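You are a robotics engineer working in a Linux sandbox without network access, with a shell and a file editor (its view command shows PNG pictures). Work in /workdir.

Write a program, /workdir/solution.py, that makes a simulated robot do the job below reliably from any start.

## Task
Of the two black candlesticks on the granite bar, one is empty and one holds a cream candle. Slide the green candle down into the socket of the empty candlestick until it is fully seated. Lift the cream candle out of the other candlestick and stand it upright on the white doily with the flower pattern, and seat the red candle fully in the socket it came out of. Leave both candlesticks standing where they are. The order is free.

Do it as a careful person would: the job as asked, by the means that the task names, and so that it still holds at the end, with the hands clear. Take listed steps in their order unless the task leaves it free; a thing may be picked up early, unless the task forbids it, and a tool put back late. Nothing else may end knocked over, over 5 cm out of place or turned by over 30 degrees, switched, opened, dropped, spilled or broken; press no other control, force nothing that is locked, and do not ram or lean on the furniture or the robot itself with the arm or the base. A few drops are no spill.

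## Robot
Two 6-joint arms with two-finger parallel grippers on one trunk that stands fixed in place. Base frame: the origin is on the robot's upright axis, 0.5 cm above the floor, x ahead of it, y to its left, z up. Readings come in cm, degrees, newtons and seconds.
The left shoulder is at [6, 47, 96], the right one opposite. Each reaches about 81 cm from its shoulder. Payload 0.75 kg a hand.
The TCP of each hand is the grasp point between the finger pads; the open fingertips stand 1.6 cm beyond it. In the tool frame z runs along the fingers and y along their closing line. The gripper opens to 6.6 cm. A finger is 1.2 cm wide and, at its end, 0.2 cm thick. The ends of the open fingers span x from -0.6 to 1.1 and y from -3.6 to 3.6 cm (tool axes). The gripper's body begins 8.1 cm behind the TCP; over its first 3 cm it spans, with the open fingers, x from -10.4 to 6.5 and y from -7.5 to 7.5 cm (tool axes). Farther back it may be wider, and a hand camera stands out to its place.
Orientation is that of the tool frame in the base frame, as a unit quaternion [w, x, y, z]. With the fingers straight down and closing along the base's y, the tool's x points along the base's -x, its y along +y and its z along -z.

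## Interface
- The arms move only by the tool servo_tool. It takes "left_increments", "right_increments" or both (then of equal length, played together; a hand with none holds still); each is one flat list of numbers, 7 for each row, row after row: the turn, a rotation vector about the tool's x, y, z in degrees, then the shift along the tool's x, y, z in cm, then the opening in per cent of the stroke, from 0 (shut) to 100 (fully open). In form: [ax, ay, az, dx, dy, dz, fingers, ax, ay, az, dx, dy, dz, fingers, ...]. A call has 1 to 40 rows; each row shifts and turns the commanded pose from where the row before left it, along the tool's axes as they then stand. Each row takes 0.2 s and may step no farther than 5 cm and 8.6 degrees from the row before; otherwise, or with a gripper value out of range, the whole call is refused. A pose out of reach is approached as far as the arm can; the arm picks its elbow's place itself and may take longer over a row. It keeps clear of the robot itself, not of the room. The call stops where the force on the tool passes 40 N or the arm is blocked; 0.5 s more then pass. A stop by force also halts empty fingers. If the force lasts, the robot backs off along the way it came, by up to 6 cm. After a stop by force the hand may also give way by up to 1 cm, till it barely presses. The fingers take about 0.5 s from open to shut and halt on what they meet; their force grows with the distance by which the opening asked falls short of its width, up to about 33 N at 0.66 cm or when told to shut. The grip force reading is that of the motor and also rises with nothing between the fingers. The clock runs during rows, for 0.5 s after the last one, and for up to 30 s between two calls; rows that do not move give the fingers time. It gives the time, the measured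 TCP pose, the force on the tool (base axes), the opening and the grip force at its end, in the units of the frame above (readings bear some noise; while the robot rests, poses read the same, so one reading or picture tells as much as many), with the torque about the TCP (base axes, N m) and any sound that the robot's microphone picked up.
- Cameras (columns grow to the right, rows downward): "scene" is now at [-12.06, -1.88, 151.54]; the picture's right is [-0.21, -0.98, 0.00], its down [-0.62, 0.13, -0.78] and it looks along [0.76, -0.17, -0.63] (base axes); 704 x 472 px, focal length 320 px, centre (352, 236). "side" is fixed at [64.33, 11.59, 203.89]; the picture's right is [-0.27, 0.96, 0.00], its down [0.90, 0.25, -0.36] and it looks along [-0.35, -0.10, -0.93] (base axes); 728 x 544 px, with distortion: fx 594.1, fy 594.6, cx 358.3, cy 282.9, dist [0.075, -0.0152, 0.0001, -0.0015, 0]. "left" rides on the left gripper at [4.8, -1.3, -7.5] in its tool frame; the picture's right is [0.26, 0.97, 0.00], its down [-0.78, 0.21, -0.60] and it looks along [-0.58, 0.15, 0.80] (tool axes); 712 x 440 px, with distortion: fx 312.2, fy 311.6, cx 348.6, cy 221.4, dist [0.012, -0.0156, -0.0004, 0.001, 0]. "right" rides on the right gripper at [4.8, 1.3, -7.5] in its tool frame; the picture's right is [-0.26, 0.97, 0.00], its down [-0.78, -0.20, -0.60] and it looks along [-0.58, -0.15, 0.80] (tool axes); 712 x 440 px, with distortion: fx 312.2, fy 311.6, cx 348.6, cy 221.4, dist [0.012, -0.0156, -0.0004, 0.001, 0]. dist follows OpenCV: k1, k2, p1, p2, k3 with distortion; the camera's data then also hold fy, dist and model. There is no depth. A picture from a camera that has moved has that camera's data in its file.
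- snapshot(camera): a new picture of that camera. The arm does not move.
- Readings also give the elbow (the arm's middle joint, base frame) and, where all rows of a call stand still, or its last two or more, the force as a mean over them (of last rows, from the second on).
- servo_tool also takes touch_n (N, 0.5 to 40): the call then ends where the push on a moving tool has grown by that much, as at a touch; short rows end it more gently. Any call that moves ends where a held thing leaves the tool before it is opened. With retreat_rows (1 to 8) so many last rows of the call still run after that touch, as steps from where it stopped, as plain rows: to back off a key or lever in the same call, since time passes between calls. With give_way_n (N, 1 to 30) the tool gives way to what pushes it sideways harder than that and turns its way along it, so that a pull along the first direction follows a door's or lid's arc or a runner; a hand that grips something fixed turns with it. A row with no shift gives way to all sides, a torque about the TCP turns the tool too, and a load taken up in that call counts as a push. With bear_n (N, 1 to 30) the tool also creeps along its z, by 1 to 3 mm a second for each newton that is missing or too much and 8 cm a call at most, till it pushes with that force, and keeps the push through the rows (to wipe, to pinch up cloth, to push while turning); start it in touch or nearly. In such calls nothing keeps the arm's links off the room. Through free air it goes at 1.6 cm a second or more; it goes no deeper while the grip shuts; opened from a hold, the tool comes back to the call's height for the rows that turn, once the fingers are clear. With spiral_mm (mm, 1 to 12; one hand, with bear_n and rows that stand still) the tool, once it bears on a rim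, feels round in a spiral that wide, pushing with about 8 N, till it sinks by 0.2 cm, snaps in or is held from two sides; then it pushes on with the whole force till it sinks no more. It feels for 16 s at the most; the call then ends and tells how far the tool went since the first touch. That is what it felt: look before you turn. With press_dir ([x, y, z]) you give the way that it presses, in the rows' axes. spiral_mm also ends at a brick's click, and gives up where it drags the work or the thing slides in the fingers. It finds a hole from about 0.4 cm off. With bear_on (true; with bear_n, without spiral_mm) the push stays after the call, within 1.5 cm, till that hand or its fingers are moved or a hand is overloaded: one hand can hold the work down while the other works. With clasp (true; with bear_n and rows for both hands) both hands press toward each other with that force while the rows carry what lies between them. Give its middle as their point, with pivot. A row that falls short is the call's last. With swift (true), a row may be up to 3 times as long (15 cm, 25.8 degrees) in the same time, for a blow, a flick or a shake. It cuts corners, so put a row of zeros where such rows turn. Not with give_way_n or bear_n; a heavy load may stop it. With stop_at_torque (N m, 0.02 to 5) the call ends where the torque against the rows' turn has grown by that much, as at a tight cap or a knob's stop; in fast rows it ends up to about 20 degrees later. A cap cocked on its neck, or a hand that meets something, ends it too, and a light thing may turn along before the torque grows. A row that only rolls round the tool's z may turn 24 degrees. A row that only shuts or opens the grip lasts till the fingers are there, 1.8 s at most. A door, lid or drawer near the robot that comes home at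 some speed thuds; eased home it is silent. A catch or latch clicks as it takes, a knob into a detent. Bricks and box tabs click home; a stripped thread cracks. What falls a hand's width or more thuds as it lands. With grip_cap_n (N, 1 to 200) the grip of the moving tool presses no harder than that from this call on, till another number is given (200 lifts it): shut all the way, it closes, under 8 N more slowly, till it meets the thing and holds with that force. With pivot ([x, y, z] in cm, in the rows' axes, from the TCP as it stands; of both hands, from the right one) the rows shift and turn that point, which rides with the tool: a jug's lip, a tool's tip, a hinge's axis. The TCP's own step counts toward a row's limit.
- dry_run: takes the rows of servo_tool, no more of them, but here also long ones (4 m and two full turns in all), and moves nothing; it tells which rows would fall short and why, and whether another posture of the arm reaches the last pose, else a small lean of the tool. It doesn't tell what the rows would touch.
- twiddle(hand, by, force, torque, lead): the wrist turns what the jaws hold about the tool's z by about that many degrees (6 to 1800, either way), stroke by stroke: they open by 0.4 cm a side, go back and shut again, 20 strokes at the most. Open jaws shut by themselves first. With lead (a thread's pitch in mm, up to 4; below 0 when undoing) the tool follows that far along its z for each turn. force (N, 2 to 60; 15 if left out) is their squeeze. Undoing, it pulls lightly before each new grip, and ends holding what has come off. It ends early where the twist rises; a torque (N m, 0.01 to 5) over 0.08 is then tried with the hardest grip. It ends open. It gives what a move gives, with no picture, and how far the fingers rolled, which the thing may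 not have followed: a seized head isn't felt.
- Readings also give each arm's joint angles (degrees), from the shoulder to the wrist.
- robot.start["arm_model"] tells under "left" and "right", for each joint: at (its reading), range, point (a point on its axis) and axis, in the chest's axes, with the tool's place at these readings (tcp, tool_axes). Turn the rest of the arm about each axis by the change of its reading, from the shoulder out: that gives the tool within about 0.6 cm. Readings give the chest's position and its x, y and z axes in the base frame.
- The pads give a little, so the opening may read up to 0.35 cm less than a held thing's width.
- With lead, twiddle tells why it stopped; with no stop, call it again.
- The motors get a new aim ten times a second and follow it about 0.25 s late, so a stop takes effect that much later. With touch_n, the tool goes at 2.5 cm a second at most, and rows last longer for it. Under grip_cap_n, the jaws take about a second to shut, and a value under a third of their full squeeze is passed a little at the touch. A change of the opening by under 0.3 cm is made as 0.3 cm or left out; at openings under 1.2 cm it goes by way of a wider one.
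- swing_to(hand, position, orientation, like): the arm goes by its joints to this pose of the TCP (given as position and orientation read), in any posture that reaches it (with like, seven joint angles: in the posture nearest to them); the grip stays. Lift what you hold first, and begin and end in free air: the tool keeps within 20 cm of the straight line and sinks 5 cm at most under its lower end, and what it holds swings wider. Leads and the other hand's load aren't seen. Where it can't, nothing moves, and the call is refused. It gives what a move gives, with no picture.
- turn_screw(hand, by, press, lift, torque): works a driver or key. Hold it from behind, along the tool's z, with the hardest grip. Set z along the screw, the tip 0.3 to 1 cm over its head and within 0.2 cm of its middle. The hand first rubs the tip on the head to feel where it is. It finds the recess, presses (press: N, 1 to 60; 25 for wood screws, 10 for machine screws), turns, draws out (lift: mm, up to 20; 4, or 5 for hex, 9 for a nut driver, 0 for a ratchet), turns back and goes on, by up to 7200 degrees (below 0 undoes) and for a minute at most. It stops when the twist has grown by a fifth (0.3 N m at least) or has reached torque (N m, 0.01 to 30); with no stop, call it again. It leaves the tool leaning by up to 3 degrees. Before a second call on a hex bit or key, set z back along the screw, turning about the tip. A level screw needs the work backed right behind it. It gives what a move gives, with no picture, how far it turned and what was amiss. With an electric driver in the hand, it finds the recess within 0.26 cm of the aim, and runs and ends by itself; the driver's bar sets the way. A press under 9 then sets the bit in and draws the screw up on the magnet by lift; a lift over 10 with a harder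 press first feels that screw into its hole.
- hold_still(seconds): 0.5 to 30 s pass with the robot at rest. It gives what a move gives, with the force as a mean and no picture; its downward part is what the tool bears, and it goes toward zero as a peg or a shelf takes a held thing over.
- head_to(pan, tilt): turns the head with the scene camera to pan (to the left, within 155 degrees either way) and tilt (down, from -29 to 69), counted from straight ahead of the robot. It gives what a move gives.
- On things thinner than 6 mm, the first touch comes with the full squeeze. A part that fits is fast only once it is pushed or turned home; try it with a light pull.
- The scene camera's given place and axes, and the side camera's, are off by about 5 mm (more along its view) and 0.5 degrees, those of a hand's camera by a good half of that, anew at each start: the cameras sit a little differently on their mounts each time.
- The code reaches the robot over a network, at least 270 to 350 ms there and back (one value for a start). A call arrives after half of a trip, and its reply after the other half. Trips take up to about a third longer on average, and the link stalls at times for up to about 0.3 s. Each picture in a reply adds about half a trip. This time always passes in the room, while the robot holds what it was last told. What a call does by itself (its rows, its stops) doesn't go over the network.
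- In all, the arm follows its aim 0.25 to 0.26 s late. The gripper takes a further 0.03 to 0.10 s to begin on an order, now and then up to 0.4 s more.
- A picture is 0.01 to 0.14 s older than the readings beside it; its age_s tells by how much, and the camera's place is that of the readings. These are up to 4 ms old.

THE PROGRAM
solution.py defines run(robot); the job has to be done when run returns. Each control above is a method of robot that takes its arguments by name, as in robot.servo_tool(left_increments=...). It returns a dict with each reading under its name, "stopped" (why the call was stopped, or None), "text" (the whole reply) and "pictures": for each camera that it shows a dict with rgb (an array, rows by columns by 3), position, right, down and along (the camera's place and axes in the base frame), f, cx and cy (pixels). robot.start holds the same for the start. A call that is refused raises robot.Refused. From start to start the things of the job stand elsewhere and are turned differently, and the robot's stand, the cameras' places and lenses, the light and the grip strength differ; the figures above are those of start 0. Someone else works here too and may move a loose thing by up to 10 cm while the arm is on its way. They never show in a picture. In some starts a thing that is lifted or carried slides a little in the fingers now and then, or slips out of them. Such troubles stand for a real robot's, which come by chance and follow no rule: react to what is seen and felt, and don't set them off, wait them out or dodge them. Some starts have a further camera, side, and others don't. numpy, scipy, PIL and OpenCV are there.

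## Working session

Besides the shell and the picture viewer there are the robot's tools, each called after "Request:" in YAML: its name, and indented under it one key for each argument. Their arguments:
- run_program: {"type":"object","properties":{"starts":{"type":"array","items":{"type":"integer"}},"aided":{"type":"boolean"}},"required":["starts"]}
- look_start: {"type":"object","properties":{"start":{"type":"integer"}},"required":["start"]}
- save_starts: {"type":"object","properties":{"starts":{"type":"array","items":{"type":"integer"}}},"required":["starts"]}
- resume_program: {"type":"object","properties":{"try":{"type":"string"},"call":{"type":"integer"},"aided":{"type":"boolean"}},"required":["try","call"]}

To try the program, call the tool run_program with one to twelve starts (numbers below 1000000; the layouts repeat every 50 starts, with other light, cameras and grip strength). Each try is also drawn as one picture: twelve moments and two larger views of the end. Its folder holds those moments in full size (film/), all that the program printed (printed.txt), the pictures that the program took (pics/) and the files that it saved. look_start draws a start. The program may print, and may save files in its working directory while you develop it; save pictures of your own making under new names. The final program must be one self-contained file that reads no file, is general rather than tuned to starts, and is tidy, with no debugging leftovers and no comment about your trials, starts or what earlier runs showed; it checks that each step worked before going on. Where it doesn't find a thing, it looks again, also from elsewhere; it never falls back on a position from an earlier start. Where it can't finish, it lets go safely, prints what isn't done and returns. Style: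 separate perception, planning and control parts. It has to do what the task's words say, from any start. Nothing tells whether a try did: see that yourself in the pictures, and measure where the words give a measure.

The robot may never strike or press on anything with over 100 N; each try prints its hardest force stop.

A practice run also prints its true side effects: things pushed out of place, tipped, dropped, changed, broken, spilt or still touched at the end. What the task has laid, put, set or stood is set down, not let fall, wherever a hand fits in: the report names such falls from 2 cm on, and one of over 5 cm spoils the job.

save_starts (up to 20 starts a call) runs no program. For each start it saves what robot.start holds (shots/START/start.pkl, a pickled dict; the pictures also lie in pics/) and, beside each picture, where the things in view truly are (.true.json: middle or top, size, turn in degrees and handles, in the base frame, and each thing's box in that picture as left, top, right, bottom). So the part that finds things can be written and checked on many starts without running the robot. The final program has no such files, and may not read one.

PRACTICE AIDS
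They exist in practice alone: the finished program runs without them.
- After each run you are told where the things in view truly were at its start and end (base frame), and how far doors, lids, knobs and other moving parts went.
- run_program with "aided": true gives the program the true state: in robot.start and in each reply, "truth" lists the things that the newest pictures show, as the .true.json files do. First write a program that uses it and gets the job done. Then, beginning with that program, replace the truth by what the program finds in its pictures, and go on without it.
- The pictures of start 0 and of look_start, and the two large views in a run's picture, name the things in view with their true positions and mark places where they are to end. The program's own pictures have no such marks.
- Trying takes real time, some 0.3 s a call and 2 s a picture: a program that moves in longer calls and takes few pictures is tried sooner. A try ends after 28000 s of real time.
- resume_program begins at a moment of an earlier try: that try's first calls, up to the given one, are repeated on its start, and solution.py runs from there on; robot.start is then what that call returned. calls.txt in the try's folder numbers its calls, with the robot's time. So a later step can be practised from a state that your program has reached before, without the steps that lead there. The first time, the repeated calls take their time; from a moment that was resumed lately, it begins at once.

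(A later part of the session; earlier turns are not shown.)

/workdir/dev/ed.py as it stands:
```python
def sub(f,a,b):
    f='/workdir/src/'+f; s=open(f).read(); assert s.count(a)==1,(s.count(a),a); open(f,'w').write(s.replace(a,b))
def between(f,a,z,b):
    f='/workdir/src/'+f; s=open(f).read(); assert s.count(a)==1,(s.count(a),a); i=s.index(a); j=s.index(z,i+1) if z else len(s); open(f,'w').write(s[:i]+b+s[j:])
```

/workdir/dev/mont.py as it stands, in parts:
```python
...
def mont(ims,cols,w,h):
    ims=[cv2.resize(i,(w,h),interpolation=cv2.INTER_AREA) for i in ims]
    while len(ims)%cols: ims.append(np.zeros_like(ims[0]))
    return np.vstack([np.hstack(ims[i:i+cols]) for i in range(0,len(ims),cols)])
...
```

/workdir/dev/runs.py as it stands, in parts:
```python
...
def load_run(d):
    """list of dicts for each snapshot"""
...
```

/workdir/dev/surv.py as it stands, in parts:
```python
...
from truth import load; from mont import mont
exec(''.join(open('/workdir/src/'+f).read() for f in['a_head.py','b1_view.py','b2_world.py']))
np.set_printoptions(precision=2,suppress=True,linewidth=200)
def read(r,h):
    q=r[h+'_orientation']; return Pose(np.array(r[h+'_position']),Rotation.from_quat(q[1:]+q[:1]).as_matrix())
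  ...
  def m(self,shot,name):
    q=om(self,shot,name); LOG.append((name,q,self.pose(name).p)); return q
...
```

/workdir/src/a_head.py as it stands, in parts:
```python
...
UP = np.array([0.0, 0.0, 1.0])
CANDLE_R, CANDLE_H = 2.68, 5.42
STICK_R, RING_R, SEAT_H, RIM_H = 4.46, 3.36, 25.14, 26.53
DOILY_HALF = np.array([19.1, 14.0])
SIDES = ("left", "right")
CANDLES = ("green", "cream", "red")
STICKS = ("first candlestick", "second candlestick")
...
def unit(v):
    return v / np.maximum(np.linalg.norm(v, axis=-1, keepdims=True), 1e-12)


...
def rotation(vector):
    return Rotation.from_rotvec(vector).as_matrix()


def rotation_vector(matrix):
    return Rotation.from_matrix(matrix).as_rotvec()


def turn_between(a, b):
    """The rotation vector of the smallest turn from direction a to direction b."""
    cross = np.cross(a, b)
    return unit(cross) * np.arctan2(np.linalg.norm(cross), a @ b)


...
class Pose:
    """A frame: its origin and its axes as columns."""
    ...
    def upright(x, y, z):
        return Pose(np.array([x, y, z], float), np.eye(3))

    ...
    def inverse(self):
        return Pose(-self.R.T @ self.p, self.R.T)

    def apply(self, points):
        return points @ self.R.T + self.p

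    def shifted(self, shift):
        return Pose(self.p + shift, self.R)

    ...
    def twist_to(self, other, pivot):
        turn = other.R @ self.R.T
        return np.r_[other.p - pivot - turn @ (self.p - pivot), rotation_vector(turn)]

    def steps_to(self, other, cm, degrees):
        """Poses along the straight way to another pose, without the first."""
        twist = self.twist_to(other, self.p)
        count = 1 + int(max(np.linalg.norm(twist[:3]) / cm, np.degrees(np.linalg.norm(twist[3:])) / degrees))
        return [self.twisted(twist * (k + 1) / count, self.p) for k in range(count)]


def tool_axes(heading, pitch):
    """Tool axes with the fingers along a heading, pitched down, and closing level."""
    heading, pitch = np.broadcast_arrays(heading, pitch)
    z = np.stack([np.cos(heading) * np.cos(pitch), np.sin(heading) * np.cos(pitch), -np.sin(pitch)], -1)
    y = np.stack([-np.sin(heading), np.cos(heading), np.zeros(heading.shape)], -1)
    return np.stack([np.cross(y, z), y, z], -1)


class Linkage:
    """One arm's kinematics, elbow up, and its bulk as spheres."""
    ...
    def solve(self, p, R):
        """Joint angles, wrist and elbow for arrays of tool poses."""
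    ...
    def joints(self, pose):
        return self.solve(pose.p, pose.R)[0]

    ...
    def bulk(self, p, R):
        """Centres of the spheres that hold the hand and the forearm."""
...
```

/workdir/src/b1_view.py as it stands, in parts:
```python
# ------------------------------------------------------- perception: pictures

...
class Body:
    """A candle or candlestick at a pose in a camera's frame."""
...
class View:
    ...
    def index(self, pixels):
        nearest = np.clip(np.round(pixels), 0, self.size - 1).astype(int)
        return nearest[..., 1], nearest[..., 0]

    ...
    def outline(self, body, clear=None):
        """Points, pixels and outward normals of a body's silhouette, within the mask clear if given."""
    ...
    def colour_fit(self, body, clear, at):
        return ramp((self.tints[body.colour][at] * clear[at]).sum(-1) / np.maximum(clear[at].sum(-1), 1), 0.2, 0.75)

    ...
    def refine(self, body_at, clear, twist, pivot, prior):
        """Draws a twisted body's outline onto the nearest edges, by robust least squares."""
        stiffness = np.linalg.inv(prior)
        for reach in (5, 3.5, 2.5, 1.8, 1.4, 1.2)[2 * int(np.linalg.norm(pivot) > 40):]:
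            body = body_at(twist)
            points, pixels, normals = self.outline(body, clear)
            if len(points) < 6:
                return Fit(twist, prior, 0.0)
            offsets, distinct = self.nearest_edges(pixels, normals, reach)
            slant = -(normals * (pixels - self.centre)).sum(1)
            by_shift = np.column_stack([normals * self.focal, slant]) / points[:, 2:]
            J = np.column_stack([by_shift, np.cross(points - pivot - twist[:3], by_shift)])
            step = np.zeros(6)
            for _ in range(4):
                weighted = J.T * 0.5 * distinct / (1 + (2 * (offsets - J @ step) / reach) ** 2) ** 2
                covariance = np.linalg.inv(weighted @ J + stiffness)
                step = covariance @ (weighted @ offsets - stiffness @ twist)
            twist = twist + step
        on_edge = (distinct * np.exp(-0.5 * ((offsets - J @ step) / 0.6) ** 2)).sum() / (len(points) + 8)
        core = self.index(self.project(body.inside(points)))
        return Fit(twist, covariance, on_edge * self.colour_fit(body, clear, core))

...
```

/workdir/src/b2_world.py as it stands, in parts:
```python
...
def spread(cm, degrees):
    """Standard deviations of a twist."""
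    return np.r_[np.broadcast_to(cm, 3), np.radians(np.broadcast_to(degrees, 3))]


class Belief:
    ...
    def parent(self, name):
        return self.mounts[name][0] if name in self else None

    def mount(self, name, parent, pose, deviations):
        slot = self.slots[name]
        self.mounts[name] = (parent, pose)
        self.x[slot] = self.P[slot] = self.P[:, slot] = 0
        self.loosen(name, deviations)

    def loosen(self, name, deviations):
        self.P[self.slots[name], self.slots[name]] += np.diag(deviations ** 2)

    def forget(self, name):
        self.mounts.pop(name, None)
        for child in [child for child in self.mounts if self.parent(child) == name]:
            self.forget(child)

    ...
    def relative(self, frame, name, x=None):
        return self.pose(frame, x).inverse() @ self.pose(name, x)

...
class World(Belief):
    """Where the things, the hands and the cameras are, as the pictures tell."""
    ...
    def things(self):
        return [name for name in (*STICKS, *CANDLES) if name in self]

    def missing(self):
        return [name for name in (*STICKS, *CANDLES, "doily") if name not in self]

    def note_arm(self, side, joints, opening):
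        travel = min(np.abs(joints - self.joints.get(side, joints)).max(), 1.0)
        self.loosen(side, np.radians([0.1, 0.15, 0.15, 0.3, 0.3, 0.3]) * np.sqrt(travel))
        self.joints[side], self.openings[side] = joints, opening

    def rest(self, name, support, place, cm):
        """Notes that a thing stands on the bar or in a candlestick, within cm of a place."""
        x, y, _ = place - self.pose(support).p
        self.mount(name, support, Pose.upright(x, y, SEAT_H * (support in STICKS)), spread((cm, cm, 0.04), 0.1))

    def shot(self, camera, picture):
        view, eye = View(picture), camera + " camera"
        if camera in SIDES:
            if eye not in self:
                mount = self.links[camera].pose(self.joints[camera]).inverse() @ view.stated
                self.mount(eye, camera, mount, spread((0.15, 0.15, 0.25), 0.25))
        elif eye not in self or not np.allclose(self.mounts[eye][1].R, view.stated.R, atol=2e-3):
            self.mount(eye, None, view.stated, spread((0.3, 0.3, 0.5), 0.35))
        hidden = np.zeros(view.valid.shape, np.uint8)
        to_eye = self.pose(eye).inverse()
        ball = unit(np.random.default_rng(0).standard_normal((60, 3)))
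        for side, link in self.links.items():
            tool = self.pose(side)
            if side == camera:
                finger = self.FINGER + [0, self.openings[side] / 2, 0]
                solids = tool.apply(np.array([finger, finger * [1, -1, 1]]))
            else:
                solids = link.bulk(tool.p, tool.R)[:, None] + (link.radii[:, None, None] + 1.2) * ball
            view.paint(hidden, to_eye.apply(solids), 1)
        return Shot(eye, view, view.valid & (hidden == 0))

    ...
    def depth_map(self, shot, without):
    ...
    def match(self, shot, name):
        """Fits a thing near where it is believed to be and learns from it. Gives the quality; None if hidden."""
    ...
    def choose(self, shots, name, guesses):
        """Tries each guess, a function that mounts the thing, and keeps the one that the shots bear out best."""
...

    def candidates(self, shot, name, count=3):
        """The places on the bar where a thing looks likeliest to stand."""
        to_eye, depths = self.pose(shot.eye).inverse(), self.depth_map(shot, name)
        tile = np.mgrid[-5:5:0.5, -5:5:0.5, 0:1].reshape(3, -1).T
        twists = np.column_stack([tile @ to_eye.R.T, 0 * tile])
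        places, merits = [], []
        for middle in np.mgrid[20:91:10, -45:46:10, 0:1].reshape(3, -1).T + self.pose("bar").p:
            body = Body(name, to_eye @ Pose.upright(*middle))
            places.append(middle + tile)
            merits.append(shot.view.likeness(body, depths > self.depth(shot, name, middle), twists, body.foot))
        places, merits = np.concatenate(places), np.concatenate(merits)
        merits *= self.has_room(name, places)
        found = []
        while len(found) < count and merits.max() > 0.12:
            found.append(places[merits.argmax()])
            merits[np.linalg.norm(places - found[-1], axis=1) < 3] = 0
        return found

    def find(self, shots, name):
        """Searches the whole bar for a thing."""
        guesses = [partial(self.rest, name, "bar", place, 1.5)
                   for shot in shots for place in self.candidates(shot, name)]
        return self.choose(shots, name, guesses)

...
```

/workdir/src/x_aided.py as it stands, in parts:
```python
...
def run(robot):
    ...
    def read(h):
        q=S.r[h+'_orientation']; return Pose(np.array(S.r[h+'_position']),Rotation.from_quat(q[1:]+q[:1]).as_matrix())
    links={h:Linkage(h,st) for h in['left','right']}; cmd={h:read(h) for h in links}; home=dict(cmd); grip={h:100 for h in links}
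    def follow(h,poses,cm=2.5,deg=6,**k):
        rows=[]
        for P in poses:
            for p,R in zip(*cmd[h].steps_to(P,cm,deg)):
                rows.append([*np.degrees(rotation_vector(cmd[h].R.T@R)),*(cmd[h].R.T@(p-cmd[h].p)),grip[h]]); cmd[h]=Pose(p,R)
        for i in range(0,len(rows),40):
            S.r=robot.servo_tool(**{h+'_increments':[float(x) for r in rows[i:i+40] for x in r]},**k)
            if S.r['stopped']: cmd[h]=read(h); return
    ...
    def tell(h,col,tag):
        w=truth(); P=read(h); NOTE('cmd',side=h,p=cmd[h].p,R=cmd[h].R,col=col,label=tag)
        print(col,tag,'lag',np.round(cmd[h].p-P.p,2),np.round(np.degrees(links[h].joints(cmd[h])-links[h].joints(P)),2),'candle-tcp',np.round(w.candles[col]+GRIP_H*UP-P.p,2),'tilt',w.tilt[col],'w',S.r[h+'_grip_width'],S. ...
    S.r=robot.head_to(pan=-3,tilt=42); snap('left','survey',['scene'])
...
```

View /workdir/dev/m.png

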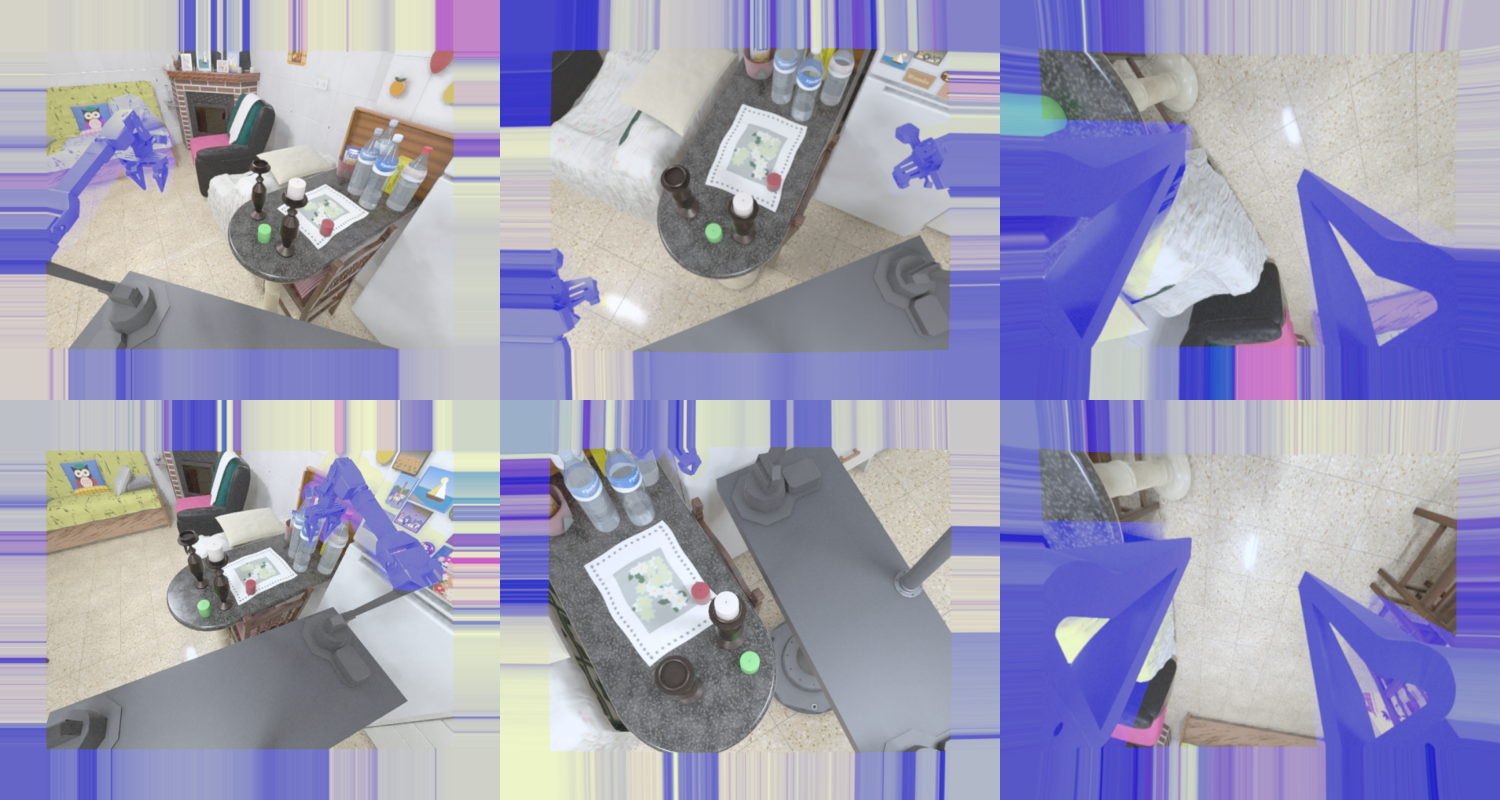

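```bash
cd /workdir && cat > dev/lag.py <<'E'
from surv import *; from runs import load_run
ims=[np.full((450,500,3),255,np.uint8) for i in range(6)]
for im in ims:
    for y in range(-3,4): cv2.line(im,(0,225-y*70),(500,225-y*70),(200,200,200) if y else (0,0,0))
    for x in range(20,80,10): cv2.putText(im,str(x),((x-20)*8,440),0,.4,(0,0,0))
for d,mk in zip(sys.argv[1:],[0,1,3,4,5,6,2]):
    log,_=load_run(d); st=log[0][2]; L={h:Linkage(h,st) for h in SIDES}; cmd={h:read(st,h) for h in SIDES}; q={h:L[h].joints(cmd[h]) for h in SIDES}
    for name,k,r in log:
        if name!='servo_tool': continue
        if r['stopped']: break
        for h in SIDES:
            if h+'_increments' not in k: continue
            for row in np.reshape(k[h+'_increments'],(-1,7)): cmd[h]=cmd[h]@Pose(row[3:6],rotation(np.radians(row[:3])))
            P=read(r,h); n=L[h].joints(P); dq=np.degrees(n-q[h]); q[h]=n; lag=np.degrees(L[h].joints(cmd[h])-n)
            for i in range(6):
                if abs(dq[i])>.3 and abs(dq).max()<16: cv2.drawMarker(ims[i],(int((np.linalg.norm((P.p-L[h].shoulder)[:2])-20)*8),int(225-70*lag[i])),(0,0,255) if dq[i]>0 else (255,0,0),mk,6 if abs(dq[i])<2 else 12)
cv2.imwrite('dev/m.png',mont(ims,3,500,450))
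E
python3 dev/lag.py runs/005_start{2,4,7,8}; grep -E "^green" runs/005_start4/printed.txt | cut -c1-140
```

```text
green pre9 lag [-0.21 -0.37 -0.21] [-0.25  0.68 -0.24 -1.17  0.63  0.37] candle-tcp [ 1.53 -7.62 -5.24] tilt 0 w 6.59 0.0 F [-2.6, 2.3, 3.4]
green pre4 lag [ 0.14 -0.48  0.24] [-0.12  0.52 -1.    0.1   0.34 -0.74] candle-tcp [ 1.01 -4.11 -2.28] tilt 0 w 6.59 0.1 F [-7.3, 9.3, 3.2]
green at lag [ 0.03 -0.32  0.2 ] [-0.01  0.29 -0.48 -0.87  0.57  0.41] candle-tcp [ 0.03 -0.32  0.2 ] tilt 0 w 6.59 0.1 F [-5.3, 10.5, 4.4]
green shut lag [-0.04 -0.21  0.24] [-0.02  0.04 -0.08 -1.69  0.53  1.18] candle-tcp [-0.44 -0.31  0.24] tilt 0 w 5.24 32.8 F [-6.7, 8.5, 1.8
green lift0 lag [-0.01 -0.23  1.4 ] [-0.08 -1.32 -0.04 -1.16  0.26  0.44] candle-tcp [-0.51 -0.23  0.3 ] tilt 1 w 5.24 33.3 F [2.0, -1.0, -4
green lift1 lag [ 0.16 -0.44  2.55] [-0.05 -2.22 -0.51 -1.16  0.32  0.41] candle-tcp [-0.44 -0.24  0.25] tilt 2 w 5.24 32.6 F [0.2, -1.4, -8
green lift2 lag [ 0.08 -0.46  2.6 ] [-0.06 -2.19 -0.58 -1.37  0.47  0.75] candle-tcp [-0.42 -0.26  0.2 ] tilt 2 w 5.24 33.1 F [1.6, -1.3, -8
green lift3 lag [-0.03 -0.35  2.59] [-0.   -2.28 -0.42 -1.48  0.63  0.91] candle-tcp [-0.43 -0.15  0.19] tilt 2 w 5.24 33.1 F [1.4, -1.8, -9
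green held lag [-0.03 -0.35  2.59] [ 0.04 -2.26 -0.41 -1.73  0.75  1.14] candle-tcp [-0.43 -0.15  0.19] tilt 2 w 5.24 33.1 F [0.3, -1.7, -9.
green view lag [ 0.17 -0.04  0.29] [ 0.19  0.12 -0.32 -0.58 -0.42  0.21] candle-tcp [ 0.23 -0.19  0.14] tilt 1 w 5.24 32.9 F [-12.1, 10.5, -
green dz 4.0 err [0.4  0.   3.85] lag [-0.24  0.02  0.56] [-0.09 -0.58  0.2  -0.23 -0.37 -0.39] candle-tcp [ 0.22 -0.13  0.26] tilt 1 w 5.24
green dz 2.6 err [ 0.3  -0.5   1.55] lag [-0.61  0.51  1.66] [ 0.   -2.14  0.95 -0.31 -0.65 -0.01] candle-tcp [ 0.15 -0.14  0.31] tilt 1 w 5
green dz 2.0 err [ 0.1  -0.3   1.55] lag [-0.69  0.83  2.1 ] [ 0.27 -2.69  1.02 -0.71 -0.42  0.53] candle-tcp [ 0.17 -0.12  0.3 ] tilt 1 w 5
green dz 1.0 err [-0.1   0.    0.65] lag [-0.54  0.82  2.4 ] [ 0.42 -2.71  0.77 -0.92 -0.81  0.51] candle-tcp [ 0.22 -0.13  0.25] tilt 2 w 5
green dz 0.3 err [-0.1   0.    0.35] lag [-0.47  0.83  2.33] [ 0.41 -2.71  0.96 -0.68 -1.07  0.32] candle-tcp [ 0.19 -0.12  0.23] tilt 2 w 5
green dz 0.0 err [-0.1   0.    0.15] lag [-0.44  0.82  2.21] [ 0.47 -2.65  1.05 -0.88 -1.1   0.57] candle-tcp [ 0.12 -0.13  0.26] tilt 2 w 5
green open lag [-0.45  0.78  2.16] [ 0.42 -2.55  0.93 -0.78 -0.96  0.31] candle-tcp [ 0.11 -0.07  0.11] tilt 0 w 6.59 0.1 F [12.7, -14.9, 7.
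green END [-0.1   0.1   0.05] 0
```

View /workdir/dev/m.png

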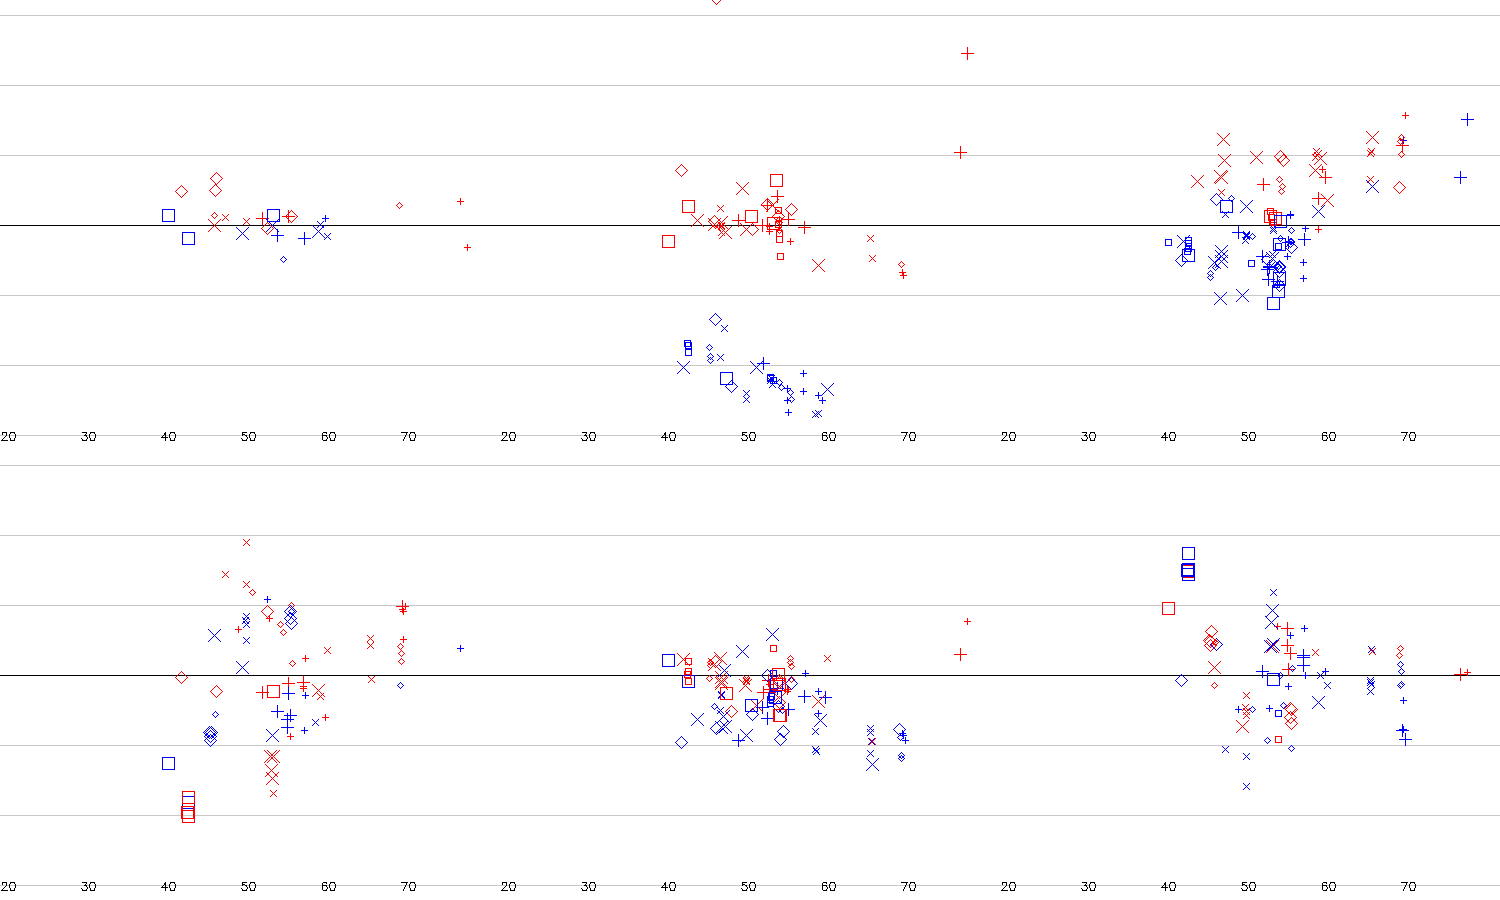

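```bash
cd /workdir && cat > src/c_plan.py <<'E'
# ------------------------------------------------------------------- planning

GRIP_H, STAND_OFF, LIFT = 3.9, 9.0, 4.0
PITCHES = np.radians(np.arange(22, 75, 4))
BEST_PITCH = np.radians(46)
HEADINGS = np.radians(np.arange(-90, 91, 6))


def barrier(value, least, ample):
    """No cost from ample on, 1 at least, and steeply more below that."""
    short = np.maximum(ample - value, 0) / (ample - least)
    return short ** 2 + 30 * np.maximum(short - 1, 0)


def strain(link, p, R):
    """A cost that grows near full stretch, the joints' ends and singular postures."""
    joints, wrist, _ = link.solve(p, R)
    q, reach = np.degrees(joints), wrist - link.shoulder
    margins = [(link.upper + link.fore - np.linalg.norm(reach, axis=-1), 1.0, 4.0),
               (np.linalg.norm(reach[..., :2], axis=-1), 7, 15), (81 - q[..., 1], 3, 10), (166 - q[..., 2], 8, 20),
               (175 - abs(q[..., 3]), 30, 80), (q[..., 4], 10, 26), (122 - q[..., 4], 4, 10),
               (175 - abs(q[..., 5]), 20, 60)]
    return sum(barrier(*margin) for margin in margins)


class Room:
    """What an arm has to keep clear of."""
    STICK_BULK = [(4.2, 0, 2.0), (2.5, 2, 7), (3.9, 7, 17), (2.2, 17, 24), (STICK_R, 24, SEAT_H),
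                  (RING_R, SEAT_H, RIM_H)]

    def __init__(self, world, without=()):
        self.bar = world.pose("bar").p[2]
        self.doily = world.pose("doily") if "doily" in world else None
        self.posts = []
        for name in world.things():
            pose = world.pose(name)
            if name in without:
                continue
            if name in STICKS:
                self.posts += [(*pose.p[:2], r, self.bar + low, self.bar + high) for r, low, high in self.STICK_BULK]
            else:
                x, y, z = pose.apply(CANDLE_H / 2 * UP)
                self.posts.append((x, y, CANDLE_R + np.hypot(*pose.R[:2, 2]), z - CANDLE_H / 2, z + CANDLE_H / 2 + 0.5))

    def gap(self, centres, radii):
        """The least distance between a set of spheres and the things."""
        gap = np.full(centres.shape[:-2], np.inf)
        for x, y, r, low, high in self.posts:
            side = np.hypot(centres[..., 0] - x, centres[..., 1] - y) - r
            over = np.maximum(centres[..., 2] - high, low - centres[..., 2])
            away = np.hypot(np.maximum(side, 0), np.maximum(over, 0)) + np.minimum(np.maximum(side, over), 0)
            gap = np.minimum(gap, (away - radii).min(-1))
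        return gap

    def cost(self, centres, radii, ample, over_bar):
        """Cost of nearness to the things, to the bar, and to the bottles and the fridge beyond the doily."""
        total = 2 * barrier(self.gap(centres, radii), 1.0, ample)
        total += barrier((centres[..., 2] - radii).min(-1) - self.bar, *over_bar)
        if self.doily:
            beyond = (centres - self.doily.p) @ self.doily.R[:, 0] + radii
            total += barrier(DOILY_HALF[0] + 2.0 - beyond.max(-1), 1.0, 7.0)
        return total


@dataclass
class Transfer:
    """How one hand takes a candle to a goal: the tool's axes at both ends."""
    cost: float
    side: str
    take: np.ndarray
    put: np.ndarray
    goal: np.ndarray


def socket_viewpoint(link, seat, R):
    """A place for the TCP beside a socket, from where the held candle doesn't hide it."""
    p = seat - R @ [1.8, 9.5 * link.inward, 10.5]
    return np.maximum(p, [-np.inf, -np.inf, seat[2] + GRIP_H + 3.0])


def station_costs(link, room, foot, socket=False):
    """Costs and tool axes, by pitch and heading, of handling a candle that stands at foot."""
    reach = foot - link.shoulder
    R = tool_axes(np.arctan2(reach[1], reach[0]) + HEADINGS[None, :], PITCHES[:, None])
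    back = -R[..., 2]
    places = [foot + GRIP_H * UP + shift
              for shift in (0 * back, 0.5 * STAND_OFF * back, STAND_OFF * back, 0 * back + LIFT * UP)]
    if socket:
        viewpoint = socket_viewpoint(link, foot, R)
        places += [(places[-1] + viewpoint) / 2, viewpoint]
    p = np.array(places)
    cost = strain(link, p, R) + room.cost(link.bulk(p, R), link.radii, 5.0, (0.8, 2.0))
    return cost.max(0) + 0.15 * HEADINGS ** 2, R


def plan_transfer(world, colour, goals, target):
    """The best way to bring a candle to one of the goals, given as (place, extra cost), on the target."""
    options = []
    for side, link in world.links.items():
        take, take_axes = station_costs(link, Room(world, (colour, world.parent(colour))), world.pose(colour).p)
        for goal, extra in goals:
            put, put_axes = station_costs(link, Room(world, (colour, target)), goal, target in STICKS)
            total = take.min(1) + put.min(1) + 1.5 * (PITCHES - BEST_PITCH) ** 2 + extra
            i = total.argmin()
            options.append(Transfer(total[i], side, take_axes[i, take[i].argmin()], put_axes[i, put[i].argmin()], goal))
    return min(options, key=lambda option: option.cost)


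def goals_on(world, target):
    """A candlestick's seat, or places well inside the doily with its middle preferred."""
    if target in STICKS:
        return [(world.pose(target).apply(SEAT_H * UP), 0.0)]
    return [(world.pose("doily").apply(np.array([x, y, 0.1])), 0.01 * (x * x + y * y))
            for x in (-8, -4, 0, 4) for y in (-6, -3, 0, 3, 6)]


def vantages(link):
    """Tool poses high over the bar's edge, from where the hand's camera overlooks it."""
    return [Pose(np.array([x, -link.inward * y, 126.0]), tool_axes(link.inward * np.radians(heading), np.radians(pitch)))
            for x, y, heading, pitch in ((27, 38, 50, 70), (26, 20, 35, 76), (40, 22, 70, 76))]


def plan_route(link, room, start, end, loaded):
    """A clear way between two tool poses, as (risk, poses), by a cross-entropy search over three via points."""
    def coordinates(pose):
        heading = np.arctan2(-pose.R[0, 1], pose.R[1, 1])
        ahead = np.array([np.cos(heading), np.sin(heading), 0])
        return np.r_[pose.p, heading, np.arctan2(-pose.R[2, 2], pose.R[:, 2] @ ahead)]

    def ways_through(vias):
        knots = np.concatenate([np.broadcast_to(first, (len(vias), 1, 5)), vias,
                                np.broadcast_to(last, (len(vias), 1, 5))], 1)
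        share = np.linspace(0, 1, 8)[1:, None]
        way = knots[:, :-1, None] + share * np.diff(knots, axis=1)[:, :, None]
        legs = np.linalg.norm(np.diff(knots, axis=1) * [1, 1, 1, 20, 20], axis=-1)
        return way.reshape(len(vias), -1, 5), legs

    def hazard(way):
        p, R = way[..., :3], tool_axes(way[..., 3], way[..., 4])
        centres, radii = link.bulk(p, R), link.radii
        if loaded:
            centres = np.concatenate([centres, (p + (CANDLE_H / 2 - GRIP_H) * UP)[..., None, :]], -2)
            radii = np.r_[radii, 3.3]
        return strain(link, p, R) + room.cost(centres, radii, 7.0, (1.0, 3.0))

    first, last = coordinates(start), coordinates(end)
    line = first + np.array([0.25, 0.5, 0.75])[:, None] * (last - first)
    home = np.r_[unit((link.shoulder - line[1, :3]) * [1, 1, 0]), 0, 0]
    high = line.copy()
    high[:, 2] = room.bar + 40
    random = np.random.default_rng(0)
    best = (np.inf, None, None)
    for mean in (line, line + 12 * home, high + 5 * home):
        width = np.tile([6, 6, 6, 0.25, 0.0 if loaded else 0.2], (3, 1))
        for _ in range(10):
            vias = mean + width * random.standard_normal((60, 3, 5))
            vias[0] = mean
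            way, legs = ways_through(vias)
            risk = hazard(way)
            cost = risk.max(1) + 2 * risk.mean(1) + 0.01 * legs.sum(1) + 0.0004 * (legs ** 2).sum(1)
            order = cost.argsort()
            if cost[order[0]] < best[0]:
                best = (cost[order[0]], risk[order[0]].max(), way[order[0]])
            mean, width = vias[order[:8]].mean(0), 0.5 * width + 0.5 * vias[order[:8]].std(0)
    return best[1], [Pose(w[:3], tool_axes(w[3], w[4])) for w in best[2][1:-2]] + [end]


E
cat > src/d_control.py <<'E'
# -------------------------------------------------------------------- control

class Setback(Exception):
    """A step didn't go as planned."""


def tool_reading(reply, side):
    w, x, y, z = reply[side + "_orientation"]
    return Pose(np.array(reply[side + "_position"], float), Rotation.from_quat([x, y, z, w]).as_matrix())


class Arm:
    """Moves one hand to true poses. A joint's command leads it by what friction takes, learned for each way."""
    LEADS = np.radians([[-0.15, -2.0, -0.35, -0.1, -0.3, -0.1], [0.15, 0.1, 0.45, 0.1, 0.0, 0.1]])

    def __init__(self, robot, world, side):
        self.robot, self.world, self.side, self.link = robot, world, side, world.links[side]
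        self.command = tool_reading(robot.start, side)
        self.leads = self.LEADS.copy()
        self.rising = np.zeros(6, bool)
        self.fingers = 100.0
        self.note(robot.start)

    @property
    def pose(self):
        return self.world.pose(self.side)

    @property
    def holding(self):
        return self.fingers == 0 and self.world.openings[self.side] > 4.0

    def note(self, reply):
        for side, link in self.world.links.items():
            self.world.note_arm(side, link.joints(tool_reading(reply, side)), reply[side + "_grip_width"])

    def send(self, aims):
        rows, held = [], self.holding
        for aim in aims:
            for step in self.command.steps_to(aim, 4.5, 8.0):
                change, self.command = self.command.inverse() @ step, step
                rows.append([*np.degrees(rotation_vector(change.R)), *change.p, self.fingers])
        for first in range(0, len(rows), 40):
            reply = self.robot.servo_tool(**{self.side + "_increments": np.ravel(rows[first:first + 40]).tolist()})
            self.note(reply)
            if reply["stopped"]:
                self.command = tool_reading(reply, self.side)
                self.leads -= np.choose(self.rising, self.leads)
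                raise Setback(reply["stopped"])
        if held and not self.holding:
            raise Setback("the candle left the fingers")

    def move(self, poses, cm=2.0, learn=True):
        """Goes through poses by straight lines, cm a row."""
        offsets = self.world.x[self.world.slots[self.side]]
        start = target = self.world.joints[self.side]
        was_rising, last, aims = self.rising, self.pose, []
        for pose in poses:
            for last in last.steps_to(pose, cm, 2.5 * cm):
                before, target = target, self.link.joints(last) - offsets
                self.rising = np.where(abs(target - before) > np.radians(0.04), target > before, self.rising)
                aims.append(self.link.pose(target + np.choose(self.rising, self.leads)))
        self.send(aims + aims[-1:])
        if learn:
            short = np.clip(target - self.world.joints[self.side], -0.03, 0.03)
            turned_back = (self.rising != was_rising) & (abs(target - start).max() < 0.15)
            self.leads += short * (np.array([~self.rising, self.rising]) | ~turned_back)
            self.leads.sort(axis=0)

    def settle(self, pose, within=0.12, cm=1.0):
        """Goes straight to a pose and corrects what is left."""
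        for _ in range(5):
            if np.linalg.norm(self.pose.twist_to(pose, self.pose.p) * [1, 1, 1, 5, 5, 5]) < within:
                break
            self.move([pose], cm)

    def touch_down(self, most):
        """Sinks in short steps until the hand stops following, then takes the push off again."""
        start = self.pose
        for depth in np.arange(0.4, most + 0.4, 0.4):
            self.move([start.shifted(-depth * UP)], 0.25, learn=False)
            if self.pose.p[2] > start.p[2] - depth + 0.3:
                return
        raise Setback("nothing bears the candle")

    def grip(self, shut):
        self.fingers = 0.0 if shut else 100.0
        self.send([self.command] * 3)


class Job:
    """Carries out the steps and checks each of them."""

    def __init__(self, robot):
        self.robot = robot
        self.world = World({side: Linkage(side, robot.start) for side in SIDES})
        self.arms = {side: Arm(robot, self.world, side) for side in SIDES}
        self.room_cameras = [camera for camera in ("scene", "side") if camera in robot.start["pictures"]]
        self.targets = {}

    def shoot(self, *cameras):
        return [self.world.shot(camera, self.robot.snapshot(camera=camera)["pictures"][camera]) for camera in cameras]

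    def look(self, *cameras, need=()):
        """Updates the world from new pictures, which have to show the things named in need."""
        seen = self.world.track(self.shoot(*cameras), need)
        for name in need:
            if name not in seen:
                raise Setback(f"{name}: not seen where it should be")
        return seen

    def survey(self):
        """Finds all that is missing, from more and more viewpoints."""
        world = self.world
        shots = self.shoot(*self.room_cameras)
        world.survey(shots)
        for k in range(3):
            for arm in self.arms.values():
                if world.missing():
                    self.travel(arm, vantages(arm.link)[k])
                    shots = self.shoot(arm.side, *self.room_cameras)
                    world.track(shots)
                    world.survey(shots)
                    self.park(arm)

    def travel(self, arm, end, short=0.0):
        """Goes by a clear way toward a pose, and halts short of it by that many cm."""
        carried = [name for name in CANDLES if self.world.parent(name) == arm.side]
        risk, poses = plan_route(arm.link, Room(self.world, carried), arm.pose, end, bool(carried))
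        near = [np.linalg.norm(pose.p - end.p) <= short for pose in poses]
        arm.move(poses[:near.index(True) + 1])

    def park(self, arm):
        rest = vantages(arm.link)[0]
        if np.linalg.norm(arm.pose.p - rest.p) > 16:
            self.travel(arm, rest)

    def pick(self, colour, plan):
        world, arm = self.world, self.arms[plan.side]
        planned = world.pose(colour).p

        def grasp(back):
            if np.linalg.norm(world.pose(colour).p - planned) > 2.5:
                raise Setback(f"the {colour} candle has been moved")
            return Pose(world.pose(colour).apply(GRIP_H * UP) - back * plan.take[:, 2], plan.take)

        if np.linalg.norm(arm.pose.p - grasp(STAND_OFF).p) > 15:
            self.travel(arm, grasp(STAND_OFF), short=11)
            self.look(arm.side, "scene")
        self.travel(arm, grasp(STAND_OFF))
        self.look(arm.side, need=[colour])
        way_out = arm.pose
        try:
            arm.settle(grasp(4.5), 0.25)
            self.look(arm.side, need=[colour])
            arm.settle(grasp(3.5), 0.2)
            arm.settle(grasp(-0.2), 0.15, 0.6)
            self.look(arm.side)
            arm.settle(grasp(-0.2), 0.2, 0.6)
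            arm.grip(True)
            if not arm.holding:
                raise Setback(f"the fingers missed the {colour} candle")
        except Setback:
            arm.grip(False)
            arm.move([way_out], 1.0)
            raise
        world.hold(colour, arm.side)
        start = arm.pose
        for height in (0.7, 2.0, LIFT):
            arm.move([start.shifted(height * UP)], 0.5)
        self.look(arm.side, need=[colour])

    def put(self, colour, plan, target):
        world, arm = self.world, self.arms[plan.side]

        def goal():
            return world.pose(target).apply(SEAT_H * UP) if target in STICKS else plan.goal

        def over(height):
            held = world.relative(arm.side, colour)
            R = rotation(turn_between(plan.put @ held.R[:, 2], UP)) @ plan.put
            return Pose(goal() + height * UP - R @ held.p, R)

        if target in STICKS:
            self.travel(arm, Pose(socket_viewpoint(arm.link, goal(), plan.put), plan.put))
            self.look(arm.side, need=[colour, target])
            arm.move([over(3.2)], 1.2)
            self.look(arm.side, need=[colour])
            for _ in range(4):
                arm.settle(over(2.0))
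                self.look(arm.side, need=[colour])
                if np.linalg.norm((world.pose(colour).p - goal())[:2]) < 0.15:
                    break
            arm.settle(over(0.8), 0.2, 0.3)
            arm.touch_down(2.0)
            self.look(arm.side)
        else:
            self.travel(arm, over(LIFT))
            self.look(arm.side, "scene", need=[colour])
            arm.move([over(2.5)], 0.6)
            arm.settle(over(1.4), 0.15, 0.6)
            arm.touch_down(3.5)
        arm.grip(False)
        world.rest(colour, target if target in STICKS else "bar", world.pose(colour).p, 0.4)
        arm.move([arm.pose.shifted(-STAND_OFF * arm.pose.R[:, 2])], 0.8)
        self.look(arm.side, need=[colour])

    def run(self):
        world = self.world
        world.survey([world.shot(camera, self.robot.start["pictures"][camera]) for camera in self.room_cameras])
        if world.missing():
            self.survey()
        full = world.parent("cream")
        self.targets = {"green": STICKS[1 - STICKS.index(full)], "cream": "doily", "red": full}
        for colour, target in self.targets.items():
            plan = plan_transfer(world, colour, goals_on(world, target), target)
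            try:
                for arm in self.arms.values():
                    if arm.side != plan.side:
                        self.park(arm)
                self.pick(colour, plan)
                self.put(colour, plan, target)
            except Setback as setback:
                print(setback)
                arm = self.arms[plan.side]
                self.shoot(arm.side, *self.room_cameras)
                if not arm.holding:
                    world.forget(colour)
                self.park(arm)
                if arm.holding:
                    return
                arm.grip(False)
                self.shoot(arm.side, *self.room_cameras)
        for arm in self.arms.values():
            self.park(arm)


def run(robot):
    Job(robot).run()
E
cd dev && python3 - <<'E'
from ed import *
sub('b1_view.py','''        on_edge = (distinct * np.exp(-0.5 * ((offsets - J @ step) / 0.6) ** 2)).sum() / (len(points) + 8)
''','''        on_edge = (distinct * np.exp(-0.5 * ((offsets - J @ step) / 0.6) ** 2)).sum()
        by_chance = 0.2 * (np.linalg.slogdet(prior)[1] - np.linalg.slogdet(covariance)[1])
''')
sub('b1_view.py','on_edge * self.colour_fit(body, clear, core))','(on_edge - by_chance) / (len(points) + 4) * self.colour_fit(body, clear, core))')
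between('b2_world.py','''        self.mount(name, support, Pose.upright(x, y, SEAT_H''','    def shot(','''        if support in STICKS:
            self.mount(name, support, Pose.upright(x, y, SEAT_H), spread(cm, 3))
        else:
            self.mount(name, support, Pose.upright(x, y, 0), spread((cm, cm, 0.05), 0.1))

    def hold(self, name, side):
        self.mount(name, side, self.relative(side, name), spread(0.3, 3))

    def unsettle(self, name):
        """Allows for a thing having been nudged."""
        self.loosen(name, spread((1.5, 1.5, 0), 0) if self.parent(name) == "bar" else spread(0.8, 10))

''')
sub('b2_world.py','''    def candidates(self, shot, name, count=3):
        """The places on the bar where a thing looks likeliest to stand."""
''','''    def prominence(self, shots, name):
        return sum(len(shot.view.outline(Body(name, self.relative(shot.eye, name)), shot.free)[0]) for shot in shots)

    def track(self, shots, need=()):
        """Follows the known things into new shots, and names those that were seen."""
        seen = []
        for name in sorted(self.things(), key=lambda name: -self.prominence(shots, name)):
            if self.parent(name) in SIDES:
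                self.loosen(name, spread(0.1, 1.5))
            qualities = [quality for quality in (self.match(shot, name) for shot in shots) if quality is not None]
            if max(qualities, default=0) >= self.SEEN:
                seen.append(name)
            elif name in need:
                if self.choose(shots, name, [partial(self.unsettle, name)]):
                    seen.append(name)
                elif self.parent(name) == "bar" and self.find(shots, name):
                    seen.append(name)
        return seen

    def candidates(self, shot, name, count=3):
        """The places on the bar where a thing looks likeliest to stand."""
''')
E
cd .. && cat > src/z_dev.py <<'E'


# ---- development wrapper
_run = run
def run(robot):
    import pickle, traceback, time, builtins
    np.set_printoptions(precision=2, suppress=True, linewidth=200)
    log = []; out = open('dev.txt', 'w'); S = dict(truth=robot.start.get('truth'), n=0, calls=0, clock=0)
    def say(*a): builtins.print(*a, file=out, flush=True)
    def loud(*a): say('##', *a); builtins.print('[%d]' % S['calls'], *a)
    globals()['print'] = loud
    def slim(r):
        r = dict(r); r.pop('text', None)
        r['pictures'] = {c: {k: v for k, v in p.items() if k != 'rgb'} for c, p in (r.get('pictures') or {}).items()}
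        if 'truth' in r: r['truth'] = [t for t in r['truth'] if 'magnet' not in t['name']]
        return r
    class Spy:
        Refused = robot.Refused
        start = robot.start if not NOSIDE else {**robot.start, 'pictures': {c: p for c, p in robot.start['pictures'].items() if c != 'side'}}
        def __getattr__(self, name):
            def call(**k):
                r = getattr(robot, name)(**k); S['calls'] += 1
                log.append((name, k, slim(r))); S['truth'] = r.get('truth'); S['clock'] = r.get('clock', S['clock'])
                extra = [l for l in r.get('text', '').split('\n') if 'heard' in l.lower()]
                if extra: loud('SOUND', extra)
                for h in SIDES:
                    if h + '_wrist_force' in r: S[h] = np.linalg.norm(r[h + '_wrist_force'])
                return r
            return call
    def wrap(owner, name, after):
        f = owner[name] if isinstance(owner, dict) else getattr(owner, name)
        def g(*a, **k):
            r = f(*a, **k); after(r, *a, **k); return r
        owner.__setitem__(name, g) if isinstance(owner, dict) else setattr(owner, name, g)
    Q = []
    wrap(World, 'match', lambda q, w, shot, name: q is not None and Q.append('%s/%s %.2f' % (name[:2], shot.eye[:2], q)))
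    def tracked(seen, w, shots, *a, **k):
        say('LOOK %d call %d t=%.0f' % (S['n'], S['calls'], S['clock']), ', '.join(Q[:24])); Q.clear()
        if S['truth']:
            e = []
            for n in w.things():
                P = w.pose(n); p = P.apply((SEAT_H if n in STICKS else 2.75) * UP)
                T = [t for t in S['truth'] if t['name'] == ('candlestick socket' if n in STICKS else 'votive candle')]
                if not T: continue
                t = min(T, key=lambda t: np.linalg.norm(t.get('top', t.get('centre')) - p))
                e.append('%s%s' % (n[:2], p - t.get('top', t.get('centre'))) + (' tilt %.0f/%d' % (np.degrees(np.arccos(min(1, P.R[2, 2]))), t['tilt']) if n in CANDLES and (w.parent(n) != 'bar' or t['tilt']) else ''))
            say('     err', ' '.join(e))
        for n in CANDLES:
            if w.parent(n) in SIDES:
                r = w.relative(n, w.parent(n)); say('     held', r.p, 'pitch %.1f roll %.1f' % tuple(np.degrees(np.arcsin(-r.R[2, :0:-1]))), [w.relative(s, n).p - SEAT_H * UP for s in STICKS if s in w and np.linalg.norm(w.relative(s, n).p[:2]) < 3])
            elif w.parent(n) in STICKS and n in (seen or ()): say('     seated', n, w.relative(w.parent(n), n).p - SEAT_H * UP)
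        for sh in shots:
            v = sh.view; im = np.uint8((v.tone * 15.9).clip(0, 255))[:, :, ::-1].copy(); im[~sh.free, 0] = 150
            for n in w.things():
                for p in v.outline(Body(n, w.relative(sh.eye, n)), w.depth_map(sh, n) > w.depth(sh, n, w.pose(n).p))[1]:
                    cv2.circle(im, tuple(np.round(p * 4).astype(int).tolist()), 4, (0, 255, 255) if seen is None or n in seen else (0, 0, 255), -1, shift=2)
            im = im[v.MARGIN:-v.MARGIN, v.MARGIN:-v.MARGIN]
            cv2.imwrite('o%03d_%s.jpg' % (S['n'], sh.eye[:2]), im[::-1, ::-1] if sh.eye[0] in 'lr' else im)
        log.append(('state', S['n'], (w.x.copy(), w.P.astype(float), {n: (m[0], m[1].p, m[1].R) for n, m in w.mounts.items()}, dict(w.joints), dict(w.openings)))); S['n'] += 1
    wrap(World, 'track', tracked); wrap(World, 'survey', tracked)
    wrap(Arm, 'move', lambda r, a, poses, *x, **k: say('   move', S['calls'], a.side[0], len(poses), 'to', poses[-1].p, 'off', a.pose.p - poses[-1].p, 'short', np.degrees(a.link.joints(poses[-1]) - a.link.joints(a.pose)), ''.join('-+'[int(b)] for b in a.rising), 'band', np.degrees(a.leads[1] - a.leads[0]), 'F%.0f' % S[a.side]))
    wrap(Arm, 'grip', lambda r, a, shut: say('   grip', shut, a.world.openings[a.side]))
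    hp = lambda R: np.degrees([np.arctan2(-R[0, 1], R[1, 1]), np.arctan2(-R[2, 2], -R[2, 0])]).round()
    wrap(globals(), 'plan_transfer', lambda p, w, c, *a, **k: say('PLAN', c, p.side, 'cost %.2f' % p.cost, hp(p.take), hp(p.put), p.goal))
    wrap(globals(), 'plan_route', lambda r, *a, **k: say('   route risk %.2f' % r[0]))
    log.append(('start', {}, slim(robot.start)))
    t0 = time.process_time()
    try:
        _run(Spy())
    except Exception:
        loud(traceback.format_exc())
        raise
    finally:
        loud('end t=%.0f cpu=%.0f' % (S['clock'], time.process_time() - t0))
        pickle.dump(log, open('log.pkl', 'wb'))
E
cat > dev/build.sh <<'E'
cd /workdir; cat src/a_head.py src/b1_view.py src/b2_world.py src/c_plan.py src/d_control.py > solution.py
if [ "$1" != final ]; then cat src/z_dev.py >> solution.py; echo "NOSIDE = ${1:-0}" >> solution.py; fi
python3 -c "import solution"; rm -rf __pycache__; wc -l solution.py
E
rm src/x_aided.py; bash dev/build.sh 1
```

```text
1148 solution.py
```

Request:
run_program:
  starts: [7]
  aided: true

```text
start 7: the program ran to its end; ended at 180 s after 88 calls; force stops 0; side effects: candle was dragged, not carried; picture: runs/006_start7/film.png
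truly, at the start (base frame, cm): votive candle middle [29.0, 7.1, 89.0], turned 92.0 degrees; candlestick socket top [56.1, 19.2, 111.4], turned -90.0 degrees; votive candle middle [37.5, -1.8, 114.2], turned 51.0 degrees; lace doily middle [65.6, -12.2, 86.3], its own corners [[41.2, -9.2, 86.3], [69.3, -35.1, 86.4], [88.9, -15.3, 86.3], [60.9, 10.6, 86.3]], 100% lying open; votive candle middle [51.0, -12.6, 89.0], turned -47.0 degrees; candlestick socket top [37.5, -1.8, 111.4], turned 51.0 degrees; round magnet middle [50.2, -66.3, 121.5], turned -137.0 degrees; flower magnet middle [44.5, -71.9, 116.3], turned -137.0 degrees; souvenir magnet middle [55.4, -61.7, 117.0], turned -137.0 degrees; village magnet middle [56.1, -61.0, 126.6], turned -137.0 degrees; round magnet middle [50.1, -66.3, 132.1], turned -137.0 degrees; flower magnet middle [44.5, -71.9, 131.1], turned -137.0 degrees; village magnet middle [62.0, -55.5, 121.8], turned -137.0 degrees; village magnet middle [55.4, -61.7, 133.7], turned -137.0 degrees; village magnet middle [60.9, -56.3, 131.0], turned -137.0 degrees; freezer door middle [46.5, -74.1, 137.9], turned to 0.0 degrees (shut 0.0, open 110.0)
truly, at the end (base frame, cm): votive candle middle [34.6, 8.8, 89.0], turned 91.0 degrees; candlestick socket top [56.1, 19.2, 111.4], turned -90.0 degrees; votive candle middle [67.6, -15.4, 89.0], turned 23.0 degrees; lace doily middle [65.6, -12.2, 86.3], its own corners [[41.2, -9.2, 86.3], [69.3, -35.1, 86.4], [88.9, -15.3, 86.3], [60.9, 10.6, 86.3]], 100% lying open; votive candle middle [37.4, -1.9, 114.2], turned -54.0 degrees; candlestick socket top [37.5, -1.8, 111.4], turned 51.0 degrees; round magnet middle [50.2, -66.3, 121.5], turned -137.0 degrees; village magnet middle [56.1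, -61.0, 126.6], turned -137.0 degrees; village magnet middle [55.4, -61.7, 133.7], turned -137.0 degrees; souvenir magnet middle [55.4, -61.7, 117.0], turned -137.0 degrees; flower magnet middle [44.7, -71.7, 122.1], turned -137.0 degrees; flower magnet middle [44.5, -71.9, 131.1], turned -137.0 degrees; village magnet middle [60.9, -56.3, 131.0], turned -137.0 degrees; flower magnet middle [44.5, -71.9, 116.3], turned -137.0 degrees; village magnet middle [62.0, -55.5, 121.8], turned -137.0 degrees; village magnet middle [51.1, -65.7, 143.9], turned -137.0 degrees
truly, parts that move: freezer door turns from 0 (shut) to 110 (open) degrees: 0 at the start, 0 to 0 on the way, 0 at the end
[7] the green candle has been moved
[88] end t=180 cpu=19
```

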